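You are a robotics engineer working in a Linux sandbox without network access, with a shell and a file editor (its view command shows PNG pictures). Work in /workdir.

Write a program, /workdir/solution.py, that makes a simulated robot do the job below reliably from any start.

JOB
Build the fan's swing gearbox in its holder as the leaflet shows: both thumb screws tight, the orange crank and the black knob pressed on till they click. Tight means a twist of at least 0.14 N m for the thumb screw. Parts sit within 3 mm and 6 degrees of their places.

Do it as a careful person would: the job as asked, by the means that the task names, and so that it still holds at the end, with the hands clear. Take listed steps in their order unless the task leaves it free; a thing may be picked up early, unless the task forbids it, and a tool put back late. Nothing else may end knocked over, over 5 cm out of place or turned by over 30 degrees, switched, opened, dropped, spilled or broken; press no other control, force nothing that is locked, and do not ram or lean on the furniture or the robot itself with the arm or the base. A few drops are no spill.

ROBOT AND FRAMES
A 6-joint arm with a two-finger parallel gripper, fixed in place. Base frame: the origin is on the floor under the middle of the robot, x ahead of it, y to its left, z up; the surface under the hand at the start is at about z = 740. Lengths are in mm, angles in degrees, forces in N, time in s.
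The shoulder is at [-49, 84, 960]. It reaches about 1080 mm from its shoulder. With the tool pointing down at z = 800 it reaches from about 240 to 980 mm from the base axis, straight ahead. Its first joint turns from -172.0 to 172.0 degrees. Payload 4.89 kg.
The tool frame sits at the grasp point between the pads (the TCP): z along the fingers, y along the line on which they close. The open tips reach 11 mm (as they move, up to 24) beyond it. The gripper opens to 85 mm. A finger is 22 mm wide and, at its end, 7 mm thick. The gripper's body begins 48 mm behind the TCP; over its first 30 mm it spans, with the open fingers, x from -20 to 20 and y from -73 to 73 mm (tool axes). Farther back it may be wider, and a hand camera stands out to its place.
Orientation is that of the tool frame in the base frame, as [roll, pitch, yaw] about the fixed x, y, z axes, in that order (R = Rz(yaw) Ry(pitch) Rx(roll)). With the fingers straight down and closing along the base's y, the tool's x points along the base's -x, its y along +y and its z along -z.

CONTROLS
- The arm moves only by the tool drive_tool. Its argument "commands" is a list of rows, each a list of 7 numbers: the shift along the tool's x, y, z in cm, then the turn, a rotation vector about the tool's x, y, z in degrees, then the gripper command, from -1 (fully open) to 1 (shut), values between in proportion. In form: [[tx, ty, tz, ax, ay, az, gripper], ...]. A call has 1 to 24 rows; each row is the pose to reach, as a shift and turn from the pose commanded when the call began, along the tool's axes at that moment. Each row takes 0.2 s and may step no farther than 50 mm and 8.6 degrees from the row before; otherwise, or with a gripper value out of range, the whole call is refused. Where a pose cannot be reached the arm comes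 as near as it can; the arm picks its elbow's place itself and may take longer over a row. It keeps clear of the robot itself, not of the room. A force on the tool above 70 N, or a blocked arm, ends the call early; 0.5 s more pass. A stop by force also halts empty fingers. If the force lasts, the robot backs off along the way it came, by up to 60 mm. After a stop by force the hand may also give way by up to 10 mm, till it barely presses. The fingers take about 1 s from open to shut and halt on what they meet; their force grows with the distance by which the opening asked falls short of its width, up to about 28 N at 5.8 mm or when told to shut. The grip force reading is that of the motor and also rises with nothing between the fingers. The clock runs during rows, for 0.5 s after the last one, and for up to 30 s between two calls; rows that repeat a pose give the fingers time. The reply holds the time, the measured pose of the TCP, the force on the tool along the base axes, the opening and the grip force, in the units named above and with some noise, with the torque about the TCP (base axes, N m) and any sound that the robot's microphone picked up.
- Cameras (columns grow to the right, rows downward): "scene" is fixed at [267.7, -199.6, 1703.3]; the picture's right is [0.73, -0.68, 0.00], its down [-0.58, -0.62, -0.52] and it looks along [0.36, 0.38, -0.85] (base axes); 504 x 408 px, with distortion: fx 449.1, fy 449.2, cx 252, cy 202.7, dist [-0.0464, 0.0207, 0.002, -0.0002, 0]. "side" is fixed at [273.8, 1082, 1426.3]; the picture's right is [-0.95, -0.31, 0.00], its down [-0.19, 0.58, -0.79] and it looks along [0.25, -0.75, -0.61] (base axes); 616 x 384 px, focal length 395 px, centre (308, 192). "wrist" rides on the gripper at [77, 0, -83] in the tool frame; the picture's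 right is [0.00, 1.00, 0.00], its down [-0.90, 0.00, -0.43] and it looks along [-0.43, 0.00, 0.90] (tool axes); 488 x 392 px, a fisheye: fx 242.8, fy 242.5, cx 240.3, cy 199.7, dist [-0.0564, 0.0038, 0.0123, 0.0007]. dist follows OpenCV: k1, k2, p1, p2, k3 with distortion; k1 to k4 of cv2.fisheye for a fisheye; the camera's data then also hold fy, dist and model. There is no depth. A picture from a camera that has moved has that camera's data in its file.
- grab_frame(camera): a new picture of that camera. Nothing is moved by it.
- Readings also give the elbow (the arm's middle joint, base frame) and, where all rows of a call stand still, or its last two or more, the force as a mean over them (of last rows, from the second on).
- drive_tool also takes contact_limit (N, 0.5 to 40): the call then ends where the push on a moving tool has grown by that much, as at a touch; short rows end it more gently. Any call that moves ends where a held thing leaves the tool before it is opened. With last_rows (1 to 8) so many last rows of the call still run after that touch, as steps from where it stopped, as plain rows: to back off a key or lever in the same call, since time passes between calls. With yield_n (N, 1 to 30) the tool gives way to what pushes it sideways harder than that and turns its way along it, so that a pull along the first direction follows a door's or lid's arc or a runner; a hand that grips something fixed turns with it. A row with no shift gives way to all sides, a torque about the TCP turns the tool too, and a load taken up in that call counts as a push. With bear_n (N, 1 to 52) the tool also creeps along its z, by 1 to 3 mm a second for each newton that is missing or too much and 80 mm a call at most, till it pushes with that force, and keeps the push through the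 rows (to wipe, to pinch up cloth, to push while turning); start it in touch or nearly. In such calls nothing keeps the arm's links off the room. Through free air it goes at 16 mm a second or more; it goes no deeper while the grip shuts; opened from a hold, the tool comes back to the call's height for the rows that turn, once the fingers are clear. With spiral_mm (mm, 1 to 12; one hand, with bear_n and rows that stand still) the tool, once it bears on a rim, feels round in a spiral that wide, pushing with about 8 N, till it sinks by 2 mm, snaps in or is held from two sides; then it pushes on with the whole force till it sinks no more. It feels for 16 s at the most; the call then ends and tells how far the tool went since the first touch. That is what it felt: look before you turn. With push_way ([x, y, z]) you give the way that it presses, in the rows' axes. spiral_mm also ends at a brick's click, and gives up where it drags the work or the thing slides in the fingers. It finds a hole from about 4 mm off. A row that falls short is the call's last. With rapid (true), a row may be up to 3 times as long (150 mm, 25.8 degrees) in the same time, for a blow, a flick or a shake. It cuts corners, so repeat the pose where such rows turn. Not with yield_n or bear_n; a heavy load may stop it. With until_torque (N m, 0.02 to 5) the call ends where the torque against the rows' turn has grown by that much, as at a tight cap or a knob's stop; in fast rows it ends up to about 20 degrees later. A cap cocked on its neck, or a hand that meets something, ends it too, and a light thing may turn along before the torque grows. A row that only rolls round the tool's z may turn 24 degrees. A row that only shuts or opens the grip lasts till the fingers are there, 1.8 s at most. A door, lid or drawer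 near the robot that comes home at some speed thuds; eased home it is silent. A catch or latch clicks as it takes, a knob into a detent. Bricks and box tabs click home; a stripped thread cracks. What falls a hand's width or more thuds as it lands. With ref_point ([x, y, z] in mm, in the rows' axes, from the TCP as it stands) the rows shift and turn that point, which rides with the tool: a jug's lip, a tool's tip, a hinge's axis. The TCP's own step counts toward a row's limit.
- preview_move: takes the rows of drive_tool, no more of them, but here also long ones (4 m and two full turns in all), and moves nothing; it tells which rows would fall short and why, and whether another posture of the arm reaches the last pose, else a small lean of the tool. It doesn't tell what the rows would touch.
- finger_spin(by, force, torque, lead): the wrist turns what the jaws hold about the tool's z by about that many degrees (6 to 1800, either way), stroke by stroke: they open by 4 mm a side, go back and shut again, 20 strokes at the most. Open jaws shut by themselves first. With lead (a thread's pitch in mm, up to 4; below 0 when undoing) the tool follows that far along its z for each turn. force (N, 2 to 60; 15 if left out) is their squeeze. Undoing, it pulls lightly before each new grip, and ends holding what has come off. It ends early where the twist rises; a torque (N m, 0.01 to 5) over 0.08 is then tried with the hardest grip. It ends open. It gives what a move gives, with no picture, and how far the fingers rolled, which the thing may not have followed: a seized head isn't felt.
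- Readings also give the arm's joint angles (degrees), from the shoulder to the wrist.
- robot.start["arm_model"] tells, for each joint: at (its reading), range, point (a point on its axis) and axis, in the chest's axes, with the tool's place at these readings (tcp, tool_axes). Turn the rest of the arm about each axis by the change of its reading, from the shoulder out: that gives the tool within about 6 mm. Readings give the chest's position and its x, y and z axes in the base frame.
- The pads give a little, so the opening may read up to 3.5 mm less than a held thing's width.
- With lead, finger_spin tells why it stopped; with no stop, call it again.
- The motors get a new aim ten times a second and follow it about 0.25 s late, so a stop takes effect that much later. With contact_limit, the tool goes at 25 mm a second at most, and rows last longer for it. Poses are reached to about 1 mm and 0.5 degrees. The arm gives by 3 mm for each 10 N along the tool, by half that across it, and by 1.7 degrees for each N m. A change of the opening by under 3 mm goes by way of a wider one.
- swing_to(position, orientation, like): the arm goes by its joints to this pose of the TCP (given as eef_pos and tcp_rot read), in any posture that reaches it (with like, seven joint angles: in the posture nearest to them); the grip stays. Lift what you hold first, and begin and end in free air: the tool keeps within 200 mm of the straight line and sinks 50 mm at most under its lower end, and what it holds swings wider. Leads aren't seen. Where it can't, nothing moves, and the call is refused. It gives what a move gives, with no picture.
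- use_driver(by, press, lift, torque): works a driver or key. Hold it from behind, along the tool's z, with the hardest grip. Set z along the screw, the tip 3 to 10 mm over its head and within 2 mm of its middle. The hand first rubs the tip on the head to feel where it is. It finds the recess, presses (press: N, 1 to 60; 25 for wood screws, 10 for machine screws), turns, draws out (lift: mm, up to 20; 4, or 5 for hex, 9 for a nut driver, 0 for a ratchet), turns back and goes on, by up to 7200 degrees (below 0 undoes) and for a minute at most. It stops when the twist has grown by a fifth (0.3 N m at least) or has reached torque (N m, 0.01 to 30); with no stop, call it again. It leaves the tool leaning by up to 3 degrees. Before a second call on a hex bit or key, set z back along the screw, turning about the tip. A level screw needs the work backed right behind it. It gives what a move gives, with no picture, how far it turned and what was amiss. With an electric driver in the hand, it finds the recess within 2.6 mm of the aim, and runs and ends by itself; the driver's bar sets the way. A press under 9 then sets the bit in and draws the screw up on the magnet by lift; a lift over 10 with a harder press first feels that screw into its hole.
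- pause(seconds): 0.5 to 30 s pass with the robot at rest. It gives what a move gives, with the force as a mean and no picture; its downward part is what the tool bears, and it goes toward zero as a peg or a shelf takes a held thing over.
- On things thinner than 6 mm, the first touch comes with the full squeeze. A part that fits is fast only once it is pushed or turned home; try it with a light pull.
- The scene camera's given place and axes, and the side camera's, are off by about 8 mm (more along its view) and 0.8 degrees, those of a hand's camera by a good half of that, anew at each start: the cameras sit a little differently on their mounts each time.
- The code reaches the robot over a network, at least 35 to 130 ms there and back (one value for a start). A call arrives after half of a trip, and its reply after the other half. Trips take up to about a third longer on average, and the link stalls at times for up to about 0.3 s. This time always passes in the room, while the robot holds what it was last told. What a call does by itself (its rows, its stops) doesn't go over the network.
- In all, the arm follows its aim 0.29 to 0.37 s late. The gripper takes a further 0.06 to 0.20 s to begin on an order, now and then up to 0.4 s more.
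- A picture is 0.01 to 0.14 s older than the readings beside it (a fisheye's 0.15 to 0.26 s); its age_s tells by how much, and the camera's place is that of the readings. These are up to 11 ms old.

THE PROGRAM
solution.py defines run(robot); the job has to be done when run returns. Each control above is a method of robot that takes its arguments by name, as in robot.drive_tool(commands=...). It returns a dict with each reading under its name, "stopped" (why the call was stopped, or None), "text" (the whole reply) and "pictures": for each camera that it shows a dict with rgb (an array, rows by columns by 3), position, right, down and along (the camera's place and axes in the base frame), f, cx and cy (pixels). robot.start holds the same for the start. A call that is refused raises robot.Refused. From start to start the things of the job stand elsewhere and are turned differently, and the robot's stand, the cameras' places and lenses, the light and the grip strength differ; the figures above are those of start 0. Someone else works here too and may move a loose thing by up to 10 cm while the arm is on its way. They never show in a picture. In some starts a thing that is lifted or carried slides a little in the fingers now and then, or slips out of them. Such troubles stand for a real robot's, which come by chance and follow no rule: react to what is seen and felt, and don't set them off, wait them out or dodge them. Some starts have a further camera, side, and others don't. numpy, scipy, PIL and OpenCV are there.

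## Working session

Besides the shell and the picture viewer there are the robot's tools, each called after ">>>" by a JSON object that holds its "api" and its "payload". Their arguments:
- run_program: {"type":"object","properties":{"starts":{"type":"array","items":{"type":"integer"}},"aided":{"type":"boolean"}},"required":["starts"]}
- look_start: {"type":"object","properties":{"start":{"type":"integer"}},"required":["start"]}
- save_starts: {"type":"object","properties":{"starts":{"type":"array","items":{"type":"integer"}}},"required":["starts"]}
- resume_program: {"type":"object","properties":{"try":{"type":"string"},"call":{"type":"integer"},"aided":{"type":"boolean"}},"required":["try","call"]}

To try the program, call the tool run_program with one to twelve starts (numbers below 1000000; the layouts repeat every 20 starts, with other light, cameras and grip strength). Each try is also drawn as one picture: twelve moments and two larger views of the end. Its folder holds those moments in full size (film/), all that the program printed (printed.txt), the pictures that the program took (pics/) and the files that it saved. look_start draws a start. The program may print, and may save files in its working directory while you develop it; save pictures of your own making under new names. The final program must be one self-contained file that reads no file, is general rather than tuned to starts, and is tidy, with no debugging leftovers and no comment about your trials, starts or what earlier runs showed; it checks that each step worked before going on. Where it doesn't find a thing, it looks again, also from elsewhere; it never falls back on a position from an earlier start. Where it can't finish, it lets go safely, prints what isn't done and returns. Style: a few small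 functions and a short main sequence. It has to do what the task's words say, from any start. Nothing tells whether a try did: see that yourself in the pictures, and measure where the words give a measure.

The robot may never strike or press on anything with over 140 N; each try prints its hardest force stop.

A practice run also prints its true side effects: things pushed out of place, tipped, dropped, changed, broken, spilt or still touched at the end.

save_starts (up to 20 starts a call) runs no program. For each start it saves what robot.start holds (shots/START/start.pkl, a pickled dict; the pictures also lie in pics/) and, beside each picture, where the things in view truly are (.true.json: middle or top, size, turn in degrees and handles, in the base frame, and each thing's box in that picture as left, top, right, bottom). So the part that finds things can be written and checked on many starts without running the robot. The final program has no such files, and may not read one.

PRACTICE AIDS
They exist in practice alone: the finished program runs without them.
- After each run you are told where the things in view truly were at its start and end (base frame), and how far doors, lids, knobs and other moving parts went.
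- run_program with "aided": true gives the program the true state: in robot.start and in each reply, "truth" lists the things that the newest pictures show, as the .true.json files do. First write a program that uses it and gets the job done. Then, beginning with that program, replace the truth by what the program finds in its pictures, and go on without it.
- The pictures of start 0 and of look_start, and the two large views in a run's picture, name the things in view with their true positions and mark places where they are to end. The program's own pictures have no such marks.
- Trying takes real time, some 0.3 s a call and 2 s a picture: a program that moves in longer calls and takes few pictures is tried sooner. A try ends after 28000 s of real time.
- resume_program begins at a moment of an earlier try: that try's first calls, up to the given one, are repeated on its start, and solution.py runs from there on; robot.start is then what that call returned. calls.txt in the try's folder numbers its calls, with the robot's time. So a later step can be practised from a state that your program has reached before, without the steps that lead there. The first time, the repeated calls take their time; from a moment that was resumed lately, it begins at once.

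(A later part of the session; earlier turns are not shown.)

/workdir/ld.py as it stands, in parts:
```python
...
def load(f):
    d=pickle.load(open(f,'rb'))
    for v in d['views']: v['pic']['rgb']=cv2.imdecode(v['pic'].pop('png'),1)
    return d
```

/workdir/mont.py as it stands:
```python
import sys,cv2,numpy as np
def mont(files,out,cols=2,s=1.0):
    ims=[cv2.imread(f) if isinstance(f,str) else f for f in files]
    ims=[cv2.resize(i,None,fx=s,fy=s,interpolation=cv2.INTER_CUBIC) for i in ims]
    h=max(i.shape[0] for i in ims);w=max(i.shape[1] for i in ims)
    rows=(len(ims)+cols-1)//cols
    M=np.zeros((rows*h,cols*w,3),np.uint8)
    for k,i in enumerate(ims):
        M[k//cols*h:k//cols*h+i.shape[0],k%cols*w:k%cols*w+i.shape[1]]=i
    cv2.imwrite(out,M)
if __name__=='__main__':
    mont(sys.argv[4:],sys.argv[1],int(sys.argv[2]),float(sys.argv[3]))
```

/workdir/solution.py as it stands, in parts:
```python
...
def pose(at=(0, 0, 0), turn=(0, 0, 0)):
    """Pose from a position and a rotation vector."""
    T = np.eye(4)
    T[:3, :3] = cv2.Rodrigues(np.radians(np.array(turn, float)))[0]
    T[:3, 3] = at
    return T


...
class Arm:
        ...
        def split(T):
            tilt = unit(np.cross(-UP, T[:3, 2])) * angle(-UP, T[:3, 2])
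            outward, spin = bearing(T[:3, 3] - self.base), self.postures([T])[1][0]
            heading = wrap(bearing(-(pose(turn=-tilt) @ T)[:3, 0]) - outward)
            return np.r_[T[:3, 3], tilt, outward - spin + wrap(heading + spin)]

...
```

>>> {"api": "run_program", "payload": {"starts": [210,211,212,213,214,215,216,217,218,219], "aided": false}}

```text
start 210: the program ran to its end; ended at 1066 s after 474 calls; force stops 0; side effects: none; picture: runs/028_start210/film.png
truly, at the start (base frame, mm): gear case middle [131.0, 715.0, 759.0], turned -156.0 degrees; brass bush middle [456.0, 542.0, 746.0], turned 160.0 degrees; brass bush middle [40.0, 902.0, 746.0], turned -119.0 degrees; worm saddle middle [134.0, 873.0, 750.0], turned -95.0 degrees; worm saddle middle [23.0, 862.0, 750.0], turned -156.0 degrees; large gear middle [314.0, 483.0, 767.0], turned 137.0 degrees; clutch spindle middle [545.0, 587.0, 780.0], turned -45.0 degrees; worm wheel middle [179.0, 609.0, 743.0], turned 119.0 degrees; clutch collar middle [560.0, 666.0, 743.0], turned 123.0 degrees; gear sleeve middle [448.0, 491.0, 747.0], turned -122.0 degrees; worm shaft middle [120.0, 955.0, 756.0], turned -45.0 degrees; gearbox cover middle [388.0, 758.0, 752.0], turned 43.0 degrees; thumb screw middle [688.0, 548.0, 755.0], turned 98.0 degrees; thumb screw middle [430.0, 459.0, 755.0], turned -53.0 degrees; pull knob middle [436.0, 701.0, 751.0], turned 56.0 degrees; swing crank middle [223.0, 477.0, 749.0], turned -31.0 degrees
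truly, at the end (base frame, mm): gear case middle [328.0, 681.0, 769.0], turned -45.0 degrees; worm saddle middle [285.0, 682.0, 778.0], turned -45.0 degrees; worm saddle middle [323.0, 719.0, 778.0], turned -45.0 degrees; large gear middle [337.0, 667.0, 783.0], turned -162.0 degrees; clutch spindle middle [318.0, 686.0, 787.0], turned -45.0 degrees; worm wheel middle [318.0, 686.0, 776.0], turned 129.0 degrees; worm shaft middle [303.0, 700.0, 776.0], turned -44.0 degrees; gearbox cover middle [325.0, 679.0, 794.0], turned -44.0 degrees; thumb screw middle [290.0, 715.0, 794.0], turned 58.0 degrees; thumb screw middle [362.0, 643.0, 794.0], turned -96.0 degrees; pull knob middle [318.0, 686.0, 819.0], turned 55.0 degrees; swing crank middle [338.0, 668.0, 809.0], turned -45.0 degrees; leaflet middle [536.0, 899.0, 873.0], turned -46.0 degrees
Trying to fit the large gear: it is not where it was seen.

start 211: the program ran to its end; ended at 1042 s after 480 calls; force stops 0; side effects: none; picture: runs/028_start211/film.png
truly, at the start (base frame, mm): gear case middle [891.0, 611.0, 759.0], turned 144.0 degrees; brass bush middle [682.0, 348.0, 746.0], turned -139.0 degrees; brass bush middle [581.0, 504.0, 746.0], turned 22.0 degrees; worm saddle middle [638.0, 85.0, 750.0], turned -83.0 degrees; worm saddle middle [499.0, 306.0, 750.0], turned 169.0 degrees; large gear middle [706.0, 254.0, 777.0], turned -29.0 degrees; clutch spindle middle [800.0, -20.0, 780.0], turned -90.0 degrees; worm wheel middle [706.0, -170.0, 743.0], turned -150.0 degrees; clutch collar middle [798.0, 115.0, 743.0], turned 140.0 degrees; gear sleeve middle [798.0, 294.0, 747.0], turned 112.0 degrees; worm shaft middle [760.0, 541.0, 756.0], turned -90.0 degrees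; gearbox cover middle [673.0, 654.0, 746.0], turned 166.0 degrees; thumb screw middle [893.0, -78.0, 755.0], turned -17.0 degrees; thumb screw middle [608.0, 15.0, 755.0], turned -45.0 degrees; pull knob middle [621.0, 234.0, 751.0], turned 155.0 degrees; swing crank middle [504.0, 58.0, 749.0], turned -81.0 degrees
truly, at the end (base frame, mm): gear case middle [713.0, 200.0, 769.0], turned -90.0 degrees; worm saddle middle [683.0, 231.0, 778.0], turned 90.0 degrees; worm saddle middle [736.0, 231.0, 778.0], turned -90.0 degrees; large gear middle [711.0, 183.0, 783.0], turned -17.0 degrees; clutch spindle middle [710.0, 210.0, 787.0], turned -85.0 degrees; worm wheel middle [710.0, 210.0, 776.0], turned -166.0 degrees; clutch collar middle [710.0, 210.0, 783.0], turned -163.0 degrees; worm shaft middle [710.0, 231.0, 776.0], turned -91.0 degrees; gearbox cover middle [711.0, 200.0, 794.0], turned -90.0 degrees; thumb screw middle [710.0, 251.0, 794.0], turned -49.0 degrees; thumb screw middle [710.0, 149.0, 794.0], turned -93.0 degrees; pull knob middle [710.0, 210.0, 819.0], turned 148.0 degrees; swing crank middle [710.0, 184.0, 809.0], turned -90.0 degrees; leaflet middle [1011.0, 234.0, 873.0], turned -89.0 degrees

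start 212: the program ran to its end; ended at 1090 s after 467 calls; force stops 0; side effects: none; picture: runs/028_start212/film.png
truly, at the start (base frame, mm): gear case middle [120.0, 638.0, 759.0], turned -139.0 degrees; brass bush middle [198.0, 746.0, 746.0], turned -64.0 degrees; brass bush middle [446.0, 818.0, 746.0], turned 162.0 degrees; worm saddle middle [67.0, 984.0, 750.0], turned 126.0 degrees; worm saddle middle [362.0, 932.0, 750.0], turned 32.0 degrees; large gear middle [309.0, 620.0, 767.0], turned 111.0 degrees; clutch spindle middle [580.0, 622.0, 780.0], turned -45.0 degrees; worm wheel middle [342.0, 482.0, 743.0], turned 97.0 degrees; clutch collar middle [406.0, 590.0, 743.0], turned 19.0 degrees; gear sleeve middle [646.0, 501.0, 747.0], turned 51.0 degrees; worm shaft middle [155.0, 990.0, 756.0], turned -45.0 degrees; gearbox cover middle [-32.0, 722.0, 746.0], turned -19.0 degrees; thumb screw middle [501.0, 468.0, 755.0], turned -60.0 degrees; thumb screw middle [354.0, 398.0, 755.0], turned 66.0 degrees; pull knob middle [276.0, 790.0, 751.0], turned -125.0 degrees; swing crank middle [395.0, 860.0, 749.0], turned 43.0 degrees
truly, at the end (base frame, mm): gear case middle [363.0, 716.0, 769.0], turned -45.0 degrees; brass bush middle [354.0, 721.0, 760.0], turned -61.0 degrees; worm saddle middle [358.0, 754.0, 778.0], turned 135.0 degrees; worm saddle middle [321.0, 716.0, 778.0], turned 135.0 degrees; large gear middle [372.0, 703.0, 783.0], turned 105.0 degrees; clutch spindle middle [353.0, 721.0, 787.0], turned -49.0 degrees; worm wheel middle [353.0, 721.0, 776.0], turned 57.0 degrees; clutch collar middle [353.0, 721.0, 783.0], turned 57.0 degrees; worm shaft middle [339.0, 735.0, 776.0], turned -44.0 degrees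; gearbox cover middle [361.0, 714.0, 794.0], turned -45.0 degrees; thumb screw middle [397.0, 678.0, 794.0], turned -105.0 degrees; thumb screw middle [325.0, 750.0, 794.0], turned 37.0 degrees; pull knob middle [353.0, 721.0, 819.0], turned -119.0 degrees; swing crank middle [372.0, 703.0, 809.0], turned -45.0 degrees; leaflet middle [626.0, 885.0, 873.0], turned -49.0 degrees

start 213: the program ran to its end; ended at 1171 s after 513 calls; force stops 0; side effects: none; picture: runs/028_start213/film.png
truly, at the start (base frame, mm): gear case middle [506.0, 402.0, 759.0], turned -41.0 degrees; brass bush middle [454.0, 261.0, 746.0], turned -109.0 degrees; brass bush middle [841.0, 536.0, 746.0], turned 50.0 degrees; worm saddle middle [507.0, 690.0, 750.0], turned 79.0 degrees; worm saddle middle [461.0, 513.0, 750.0], turned -110.0 degrees; large gear middle [553.0, 43.0, 767.0], turned 89.0 degrees; clutch spindle middle [750.0, 80.0, 780.0], turned -90.0 degrees; worm wheel middle [648.0, -53.0, 743.0], turned 66.0 degrees; clutch collar middle [742.0, 365.0, 743.0], turned 84.0 degrees; worm shaft middle [710.0, 641.0, 756.0], turned -90.0 degrees; gearbox cover middle [636.0, 493.0, 746.0], turned -102.0 degrees; thumb screw middle [826.0, 252.0, 755.0], turned -103.0 degrees; thumb screw middle [834.0, 131.0, 755.0], turned -109.0 degrees; pull knob middle [784.0, 351.0, 751.0], turned -93.0 degrees; swing crank middle [660.0, 175.0, 749.0], turned -151.0 degrees
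truly, at the end (base frame, mm): gear case middle [663.0, 300.0, 769.0], turned -90.0 degrees; brass bush middle [660.0, 283.0, 760.0], turned 53.0 degrees; worm saddle middle [687.0, 330.0, 778.0], turned 90.0 degrees; worm saddle middle [634.0, 330.0, 778.0], turned -90.0 degrees; large gear middle [660.0, 284.0, 783.0], turned 104.0 degrees; clutch spindle middle [660.0, 310.0, 787.0], turned -82.0 degrees; worm wheel middle [660.0, 310.0, 776.0], turned 37.0 degrees; clutch collar middle [660.0, 310.0, 783.0], turned 117.0 degrees; worm shaft middle [661.0, 330.0, 776.0], turned -90.0 degrees; gearbox cover middle [661.0, 300.0, 794.0], turned -90.0 degrees; thumb screw middle [660.0, 351.0, 794.0], turned 68.0 degrees; thumb screw middle [660.0, 249.0, 794.0], turned -154.0 degrees; pull knob middle [660.0, 310.0, 819.0], turned -100.0 degrees; swing crank middle [660.0, 283.0, 809.0], turned -90.0 degrees; leaflet middle [968.0, 418.0, 873.0], turned -89.0 degrees
Trying to fit the thumb screw: it slipped out of the fingers.
Trying to fit the thumb screw: it slipped out of the fingers.

start 214: the program ran to its end; ended at 1052 s after 464 calls; force stops 0; side effects: none; picture: runs/028_start214/film.png
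truly, at the start (base frame, mm): gear case middle [46.0, 897.0, 759.0], turned 33.0 degrees; brass bush middle [476.0, 396.0, 746.0], turned -43.0 degrees; brass bush middle [212.0, 621.0, 746.0], turned 75.0 degrees; worm saddle middle [384.0, 699.0, 750.0], turned -26.0 degrees; worm saddle middle [296.0, 449.0, 750.0], turned 131.0 degrees; large gear middle [243.0, 341.0, 767.0], turned -115.0 degrees; clutch spindle middle [580.0, 481.0, 780.0], turned -45.0 degrees; worm wheel middle [614.0, 311.0, 743.0], turned -84.0 degrees; clutch collar middle [428.0, 423.0, 743.0], turned -42.0 degrees; gear sleeve middle [629.0, 551.0, 747.0], turned -94.0 degrees; worm shaft middle [155.0, 849.0, 756.0], turned -45.0 degrees; gearbox cover middle [196.0, 440.0, 746.0], turned 48.0 degrees; thumb screw middle [452.0, 701.0, 755.0], turned 52.0 degrees; thumb screw middle [619.0, 471.0, 760.0], turned -35.0 degrees; pull knob middle [588.0, 609.0, 751.0], turned 18.0 degrees; swing crank middle [522.0, 310.0, 749.0], turned 120.0 degrees
truly, at the end (base frame, mm): gear case middle [363.0, 575.0, 769.0], turned -45.0 degrees; brass bush middle [354.0, 580.0, 760.0], turned -43.0 degrees; worm saddle middle [358.0, 613.0, 778.0], turned 135.0 degrees; worm saddle middle [320.0, 575.0, 778.0], turned 135.0 degrees; large gear middle [372.0, 561.0, 783.0], turned -111.0 degrees; clutch spindle middle [354.0, 580.0, 787.0], turned -47.0 degrees; worm wheel middle [354.0, 580.0, 776.0], turned -105.0 degrees; clutch collar middle [354.0, 580.0, 783.0], turned -76.0 degrees; gear sleeve middle [373.0, 561.0, 779.0], turned -148.0 degrees; worm shaft middle [339.0, 594.0, 776.0], turned -45.0 degrees; gearbox cover middle [361.0, 573.0, 794.0], turned -45.0 degrees; thumb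 screw middle [397.0, 537.0, 794.0], turned 5.0 degrees; thumb screw middle [325.0, 609.0, 794.0], turned -79.0 degrees; pull knob middle [354.0, 580.0, 819.0], turned 18.0 degrees; swing crank middle [372.0, 561.0, 809.0], turned -45.0 degrees; leaflet middle [647.0, 768.0, 873.0], turned -43.0 degrees

start 215: the program ran to its end; ended at 1039 s after 477 calls; force stops 0; side effects: none; picture: runs/028_start215/film.png
truly, at the start (base frame, mm): gear case middle [529.0, 522.0, 759.0], turned 178.0 degrees; brass bush middle [542.0, 409.0, 746.0], turned 43.0 degrees; brass bush middle [502.0, 167.0, 746.0], turned 145.0 degrees; worm saddle middle [388.0, 519.0, 750.0], turned -60.0 degrees; worm saddle middle [439.0, 620.0, 750.0], turned -167.0 degrees; large gear middle [662.0, 321.0, 777.0], turned 32.0 degrees; clutch spindle middle [750.0, 130.0, 780.0], turned -90.0 degrees; worm wheel middle [473.0, 445.0, 743.0], turned -107.0 degrees; clutch collar middle [619.0, 148.0, 743.0], turned -15.0 degrees; gear sleeve middle [604.0, 205.0, 747.0], turned -9.0 degrees; worm shaft middle [710.0, 691.0, 756.0], turned -90.0 degrees; gearbox cover middle [662.0, 464.0, 752.0], turned 109.0 degrees; thumb screw middle [754.0, 34.0, 760.0], turned -42.0 degrees; thumb screw middle [824.0, 226.0, 755.0], turned -17.0 degrees; pull knob middle [606.0, 107.0, 751.0], turned 151.0 degrees; swing crank middle [737.0, -10.0, 749.0], turned 92.0 degrees
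truly, at the end (base frame, mm): gear case middle [663.0, 350.0, 769.0], turned -90.0 degrees; worm saddle middle [633.0, 381.0, 778.0], turned -89.0 degrees; worm saddle middle [686.0, 381.0, 778.0], turned -90.0 degrees; large gear middle [661.0, 334.0, 783.0], turned 41.0 degrees; clutch spindle middle [661.0, 360.0, 787.0], turned -87.0 degrees; worm wheel middle [660.0, 360.0, 776.0], turned -81.0 degrees; worm shaft middle [659.0, 380.0, 776.0], turned -90.0 degrees; gearbox cover middle [660.0, 350.0, 794.0], turned -90.0 degrees; thumb screw middle [660.0, 299.0, 794.0], turned -70.0 degrees; thumb screw middle [660.0, 401.0, 794.0], turned -50.0 degrees; pull knob middle [661.0, 360.0, 819.0], turned 148.0 degrees; swing crank middle [660.0, 334.0, 809.0], turned -91.0 degrees; leaflet middle [972.0, 395.0, 873.0], turned -90.0 degrees

start 216: the program ran to its end; ended at 1158 s after 504 calls; force stops 0; side effects: none; picture: runs/028_start216/film.png
truly, at the start (base frame, mm): gear case middle [150.0, 708.0, 759.0], turned -2.0 degrees; brass bush middle [25.0, 674.0, 746.0], turned -139.0 degrees; brass bush middle [284.0, 962.0, 746.0], turned 149.0 degrees; worm saddle middle [259.0, 565.0, 750.0], turned 159.0 degrees; worm saddle middle [36.0, 774.0, 750.0], turned -147.0 degrees; large gear middle [173.0, 511.0, 767.0], turned -154.0 degrees; clutch spindle middle [545.0, 516.0, 780.0], turned -45.0 degrees; worm wheel middle [337.0, 398.0, 743.0], turned 175.0 degrees; clutch collar middle [430.0, 680.0, 743.0], turned -37.0 degrees; gear sleeve middle [261.0, 478.0, 747.0], turned -54.0 degrees; worm shaft middle [120.0, 884.0, 756.0], turned -45.0 degrees; gearbox cover middle [44.0, 957.0, 746.0], turned -114.0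 degrees; thumb screw middle [450.0, 644.0, 755.0], turned -43.0 degrees; thumb screw middle [461.0, 500.0, 755.0], turned -157.0 degrees; pull knob middle [317.0, 765.0, 751.0], turned -112.0 degrees; swing crank middle [578.0, 378.0, 749.0], turned -58.0 degrees
truly, at the end (base frame, mm): gear case middle [328.0, 610.0, 769.0], turned -45.0 degrees; brass bush middle [337.0, 596.0, 760.0], turned -76.0 degrees; brass bush middle [318.0, 615.0, 760.0], turned 28.0 degrees; worm saddle middle [286.0, 611.0, 778.0], turned -45.0 degrees; worm saddle middle [323.0, 648.0, 778.0], turned -45.0 degrees; large gear middle [337.0, 596.0, 783.0], turned -132.0 degrees; clutch spindle middle [318.0, 615.0, 787.0], turned -23.0 degrees; worm wheel middle [318.0, 615.0, 776.0], turned 135.0 degrees; clutch collar middle [318.0, 615.0, 783.0], turned -33.0 degrees; worm shaft middle [304.0, 630.0, 776.0], turned -45.0 degrees; gearbox cover middle [325.0, 608.0, 794.0], turned -45.0 degrees; thumb screw middle [362.0, 572.0, 794.0], turned -90.0 degrees; thumb screw middle [289.0, 644.0, 794.0], turned 166.0 degrees; pull knob middle [318.0, 615.0, 819.0], turned -109.0 degrees; swing crank middle [337.0, 596.0, 809.0], turned -45.0 degrees; leaflet middle [565.0, 756.0, 873.0], turned -40.0 degrees
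Trying to fit the brass bush: it slipped out of the fingers.
Trying to fit the clutch spindle: it slipped out of the fingers.

start 217: the program ran to its end; ended at 1087 s after 492 calls; force stops 0; side effects: none; picture: runs/028_start217/film.png
truly, at the start (base frame, mm): gear case middle [841.0, 220.0, 759.0], turned -86.0 degrees; brass bush middle [880.0, 379.0, 746.0], turned -39.0 degrees; brass bush middle [666.0, 669.0, 746.0], turned 98.0 degrees; worm saddle middle [428.0, 471.0, 750.0], turned -144.0 degrees; worm saddle middle [654.0, 486.0, 750.0], turned -38.0 degrees; large gear middle [682.0, -92.0, 767.0], turned 164.0 degrees; clutch spindle middle [800.0, -20.0, 780.0], turned -90.0 degrees; worm wheel middle [549.0, 237.0, 743.0], turned -74.0 degrees; clutch collar middle [477.0, -10.0, 743.0], turned 26.0 degrees; worm shaft middle [760.0, 541.0, 756.0], turned -90.0 degrees; gearbox cover middle [657.0, 379.0, 746.0], turned 162.0 degrees; thumb screw middle [855.0, 125.0, 755.0], turned 44.0 degrees; thumb screw middle [868.0, -93.0, 755.0], turned 73.0 degrees; pull knob middle [545.0, 90.0, 751.0], turned 60.0 degrees; swing crank middle [640.0, 175.0, 749.0], turned -58.0 degrees
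truly, at the end (base frame, mm): gear case middle [713.0, 200.0, 769.0], turned -90.0 degrees; brass bush middle [710.0, 183.0, 760.0], turned -83.0 degrees; brass bush middle [710.0, 210.0, 760.0], turned 95.0 degrees; worm saddle middle [683.0, 231.0, 778.0], turned -90.0 degrees; worm saddle middle [736.0, 231.0, 778.0], turned 90.0 degrees; large gear middle [710.0, 184.0, 783.0], turned 152.0 degrees; clutch spindle middle [710.0, 210.0, 787.0], turned -92.0 degrees; worm wheel middle [710.0, 210.0, 776.0], turned -33.0 degrees; clutch collar middle [710.0, 210.0, 783.0], turned -15.0 degrees; worm shaft middle [709.0, 231.0, 776.0], turned -89.0 degrees; gearbox cover middle [710.0, 200.0, 794.0], turned -90.0 degrees; thumb screw middle [710.0, 251.0, 794.0], turned 14.0 degrees; thumb screw middle [710.0, 149.0, 794.0], turned 33.0 degrees; pull knob middle [710.0, 210.0, 819.0], turned 57.0 degrees; swing crank middle [710.0, 183.0, 809.0], turned -89.0 degrees; leaflet middle [1026.0, 183.0, 873.0], turned -89.0 degrees

start 218: the program ran to its end; ended at 1011 s after 461 calls; force stops 0; side effects: none; picture: runs/028_start218/film.png
truly, at the start (base frame, mm): gear case middle [572.0, 613.0, 759.0], turned 55.0 degrees; brass bush middle [629.0, 288.0, 746.0], turned 95.0 degrees; brass bush middle [879.0, 288.0, 746.0], turned -114.0 degrees; worm saddle middle [564.0, 288.0, 750.0], turned 30.0 degrees; worm saddle middle [791.0, 558.0, 750.0], turned -149.0 degrees; large gear middle [822.0, 325.0, 767.0], turned 111.0 degrees; clutch spindle middle [850.0, 30.0, 780.0], turned -90.0 degrees; worm wheel middle [752.0, 58.0, 743.0], turned 167.0 degrees; clutch collar middle [758.0, 128.0, 743.0], turned -131.0 degrees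; gear sleeve middle [622.0, -95.0, 747.0], turned -73.0 degrees; worm shaft middle [810.0, 591.0, 756.0], turned -90.0 degrees; gearbox cover middle [673.0, 474.0, 746.0], turned -5.0 degrees; thumb screw middle [662.0, 238.0, 755.0], turned 132.0 degrees; thumb screw middle [655.0, 17.0, 755.0], turned -21.0 degrees; pull knob middle [627.0, 126.0, 751.0], turned 78.0 degrees; swing crank middle [689.0, 361.0, 749.0], turned -37.0 degrees
truly, at the end (base frame, mm): gear case middle [763.0, 250.0, 769.0], turned -90.0 degrees; brass bush middle [760.0, 260.0, 760.0], turned 88.0 degrees; worm saddle middle [734.0, 281.0, 778.0], turned 90.0 degrees; worm saddle middle [787.0, 280.0, 778.0], turned -90.0 degrees; large gear middle [761.0, 233.0, 783.0], turned 100.0 degrees; clutch spindle middle [760.0, 260.0, 787.0], turned -82.0 degrees; worm wheel middle [760.0, 260.0, 777.0], turned 125.0 degrees; clutch collar middle [760.0, 260.0, 784.0], turned -83.0 degrees; worm shaft middle [760.0, 280.0, 776.0], turned -90.0 degrees; gearbox cover middle [761.0, 250.0, 794.0], turned -90.0 degrees; thumb screw middle [760.0, 301.0, 794.0], turned 102.0 degrees; thumb screw middle [760.0, 199.0, 794.0], turned -65.0 degrees; pull knob middle [760.0, 260.0, 819.0], turned 81.0 degrees; swing crank middle [761.0, 233.0, 809.0], turned -90.0 degrees; leaflet middle [1033.0, 286.0, 873.0], turned -86.0 degrees

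start 219: the program ran to its end; ended at 1135 s after 508 calls; force stops 0; side effects: none; picture: runs/028_start219/film.png
truly, at the start (base frame, mm): gear case middle [694.0, 803.0, 759.0], turned 159.0 degrees; brass bush middle [651.0, 200.0, 746.0], turned 176.0 degrees; brass bush middle [783.0, 383.0, 746.0], turned -91.0 degrees; worm saddle middle [458.0, 730.0, 750.0], turned -89.0 degrees; worm saddle middle [640.0, 475.0, 750.0], turned -134.0 degrees; large gear middle [565.0, 521.0, 767.0], turned -126.0 degrees; clutch spindle middle [750.0, 130.0, 780.0], turned -90.0 degrees; worm wheel middle [539.0, 273.0, 743.0], turned -121.0 degrees; clutch collar middle [799.0, 336.0, 743.0], turned -175.0 degrees; gear sleeve middle [571.0, 418.0, 747.0], turned 109.0 degrees; worm shaft middle [710.0, 691.0, 756.0], turned -90.0 degrees; gearbox cover middle [768.0, 496.0, 754.0], turned 88.0 degrees; thumb screw middle [737.0, 301.0, 755.0], turned -49.0 degrees; thumb screw middle [560.0, 215.0, 755.0], turned -158.0 degrees; pull knob middle [475.0, 2.0, 751.0], turned 70.0 degrees; swing crank middle [479.0, 385.0, 749.0], turned -120.0 degrees
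truly, at the end (base frame, mm): gear case middle [663.0, 350.0, 769.0], turned -90.0 degrees; brass bush middle [660.0, 334.0, 760.0], turned -93.0 degrees; worm saddle middle [633.0, 381.0, 778.0], turned -90.0 degrees; worm saddle middle [686.0, 381.0, 778.0], turned -90.0 degrees; large gear middle [660.0, 334.0, 783.0], turned -120.0 degrees; clutch spindle middle [660.0, 360.0, 787.0], turned -96.0 degrees; worm wheel middle [660.0, 360.0, 776.0], turned -91.0 degrees; clutch collar middle [660.0, 360.0, 783.0], turned -135.0 degrees; gear sleeve middle [661.0, 334.0, 779.0], turned 135.0 degrees; worm shaft middle [661.0, 381.0, 776.0], turned -90.0 degrees; gearbox cover middle [660.0, 351.0, 794.0], turned -90.0 degrees; thumb screw middle [660.0, 299.0, 794.0], turned -90.0 degrees; thumb screw middle [660.0, 401.0, 794.0], turned -165.0 degrees; pull knob middle [660.0, 360.0, 819.0], turned 71.0 degrees; swing crank middle [661.0, 334.0, 809.0], turned -90.0 degrees; leaflet middle [951.0, 251.0, 873.0], turned -90.0 degrees
Trying to fit the thumb screw: it slipped out of the fingers.
Trying to fit the thumb screw: it slipped out of the fingers.
```

```bash
cd /workdir && cp solution.py sol_028.py && cp -r src src_028 && cat > inner.py <<'E'
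# inner.py RUN start:x:y:yaw ... : the last view from above in which both bushes show, and the last in which the collar shows
import sys,json,glob,cv2,numpy as np
from mont import mont
A,B=[],[]
for a in sys.argv[2:]:
    s,x,y,yaw=a.split(':'); c=np.array([float(x),float(y),0]); u=np.array([np.cos(np.radians(float(yaw))),np.sin(np.radians(float(yaw))),0]); last={}
    for f in sorted(glob.glob(f'runs/{sys.argv[1]}_start{s}/pics/*_wrist.json'),key=lambda f:int(f.split('/')[-1].split('_')[0])):
        j=json.load(open(f))
        if np.hypot(*(j['position']-c)[:2])>45: continue
        def px(P): return cv2.fisheye.projectPoints((np.array([j['right'],j['down'],j['along']])@(P-j['position'])).reshape(1,1,3),np.zeros(3),np.zeros(3),np.array([[j['f'],0,j['cx']],[0,j['fy'],j['cy']],[0,0,1]]),np.array(j['dist']))[0].ravel()
        uv=px(c+[0,0,775]); n=250; k=n/(104*j['f']/(j['position'][2]-775)); im=cv2.warpAffine(cv2.imread(f[:-4]+'png'),np.array([[k,0,n/2-k*uv[0]],[0,k,n/2-k*uv[1]]]),(n,n),flags=cv2.INTER_CUBIC)
        h=cv2.cvtColor(im[55:195,55:195],cv2.COLOR_BGR2HSV); m=(h[...,0]>13)&(h[...,0]<35)&(h[...,1]>130); st=cv2.connectedComponentsWithStats(cv2.dilate(m.astype(np.uint8),np.ones((5,5))))[2][1:,4]
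        cv2.putText(im,s,(3,16),0,.6,(255,255,255),2)
        if ((st>250)&(st<1500)).sum()==2 and m.sum()<1800 and 1 not in last: last[0]=im
        if m.sum()>1800 and ((h[...,0]>100)&(h[...,0]<120)&(h[...,1]>100)).sum()<3000: last[1]=im
    A.append(last.get(0,0*im)); B.append(last.get(1,0*im))
mont([i for k in range(0,len(A),5) for i in A[k:k+5]+B[k:k+5]],'v/a.png',5)
E
python inner.py 028 210:325:679:-45 211:711:200:-90 212:361:714:-45 213:661:300:-90 214:361:573:-45 215:660:350:-90 216:325:608:-45 217:710:200:-90 218:761:250:-90 219:660:351:-90
```

```text
(no output)
```

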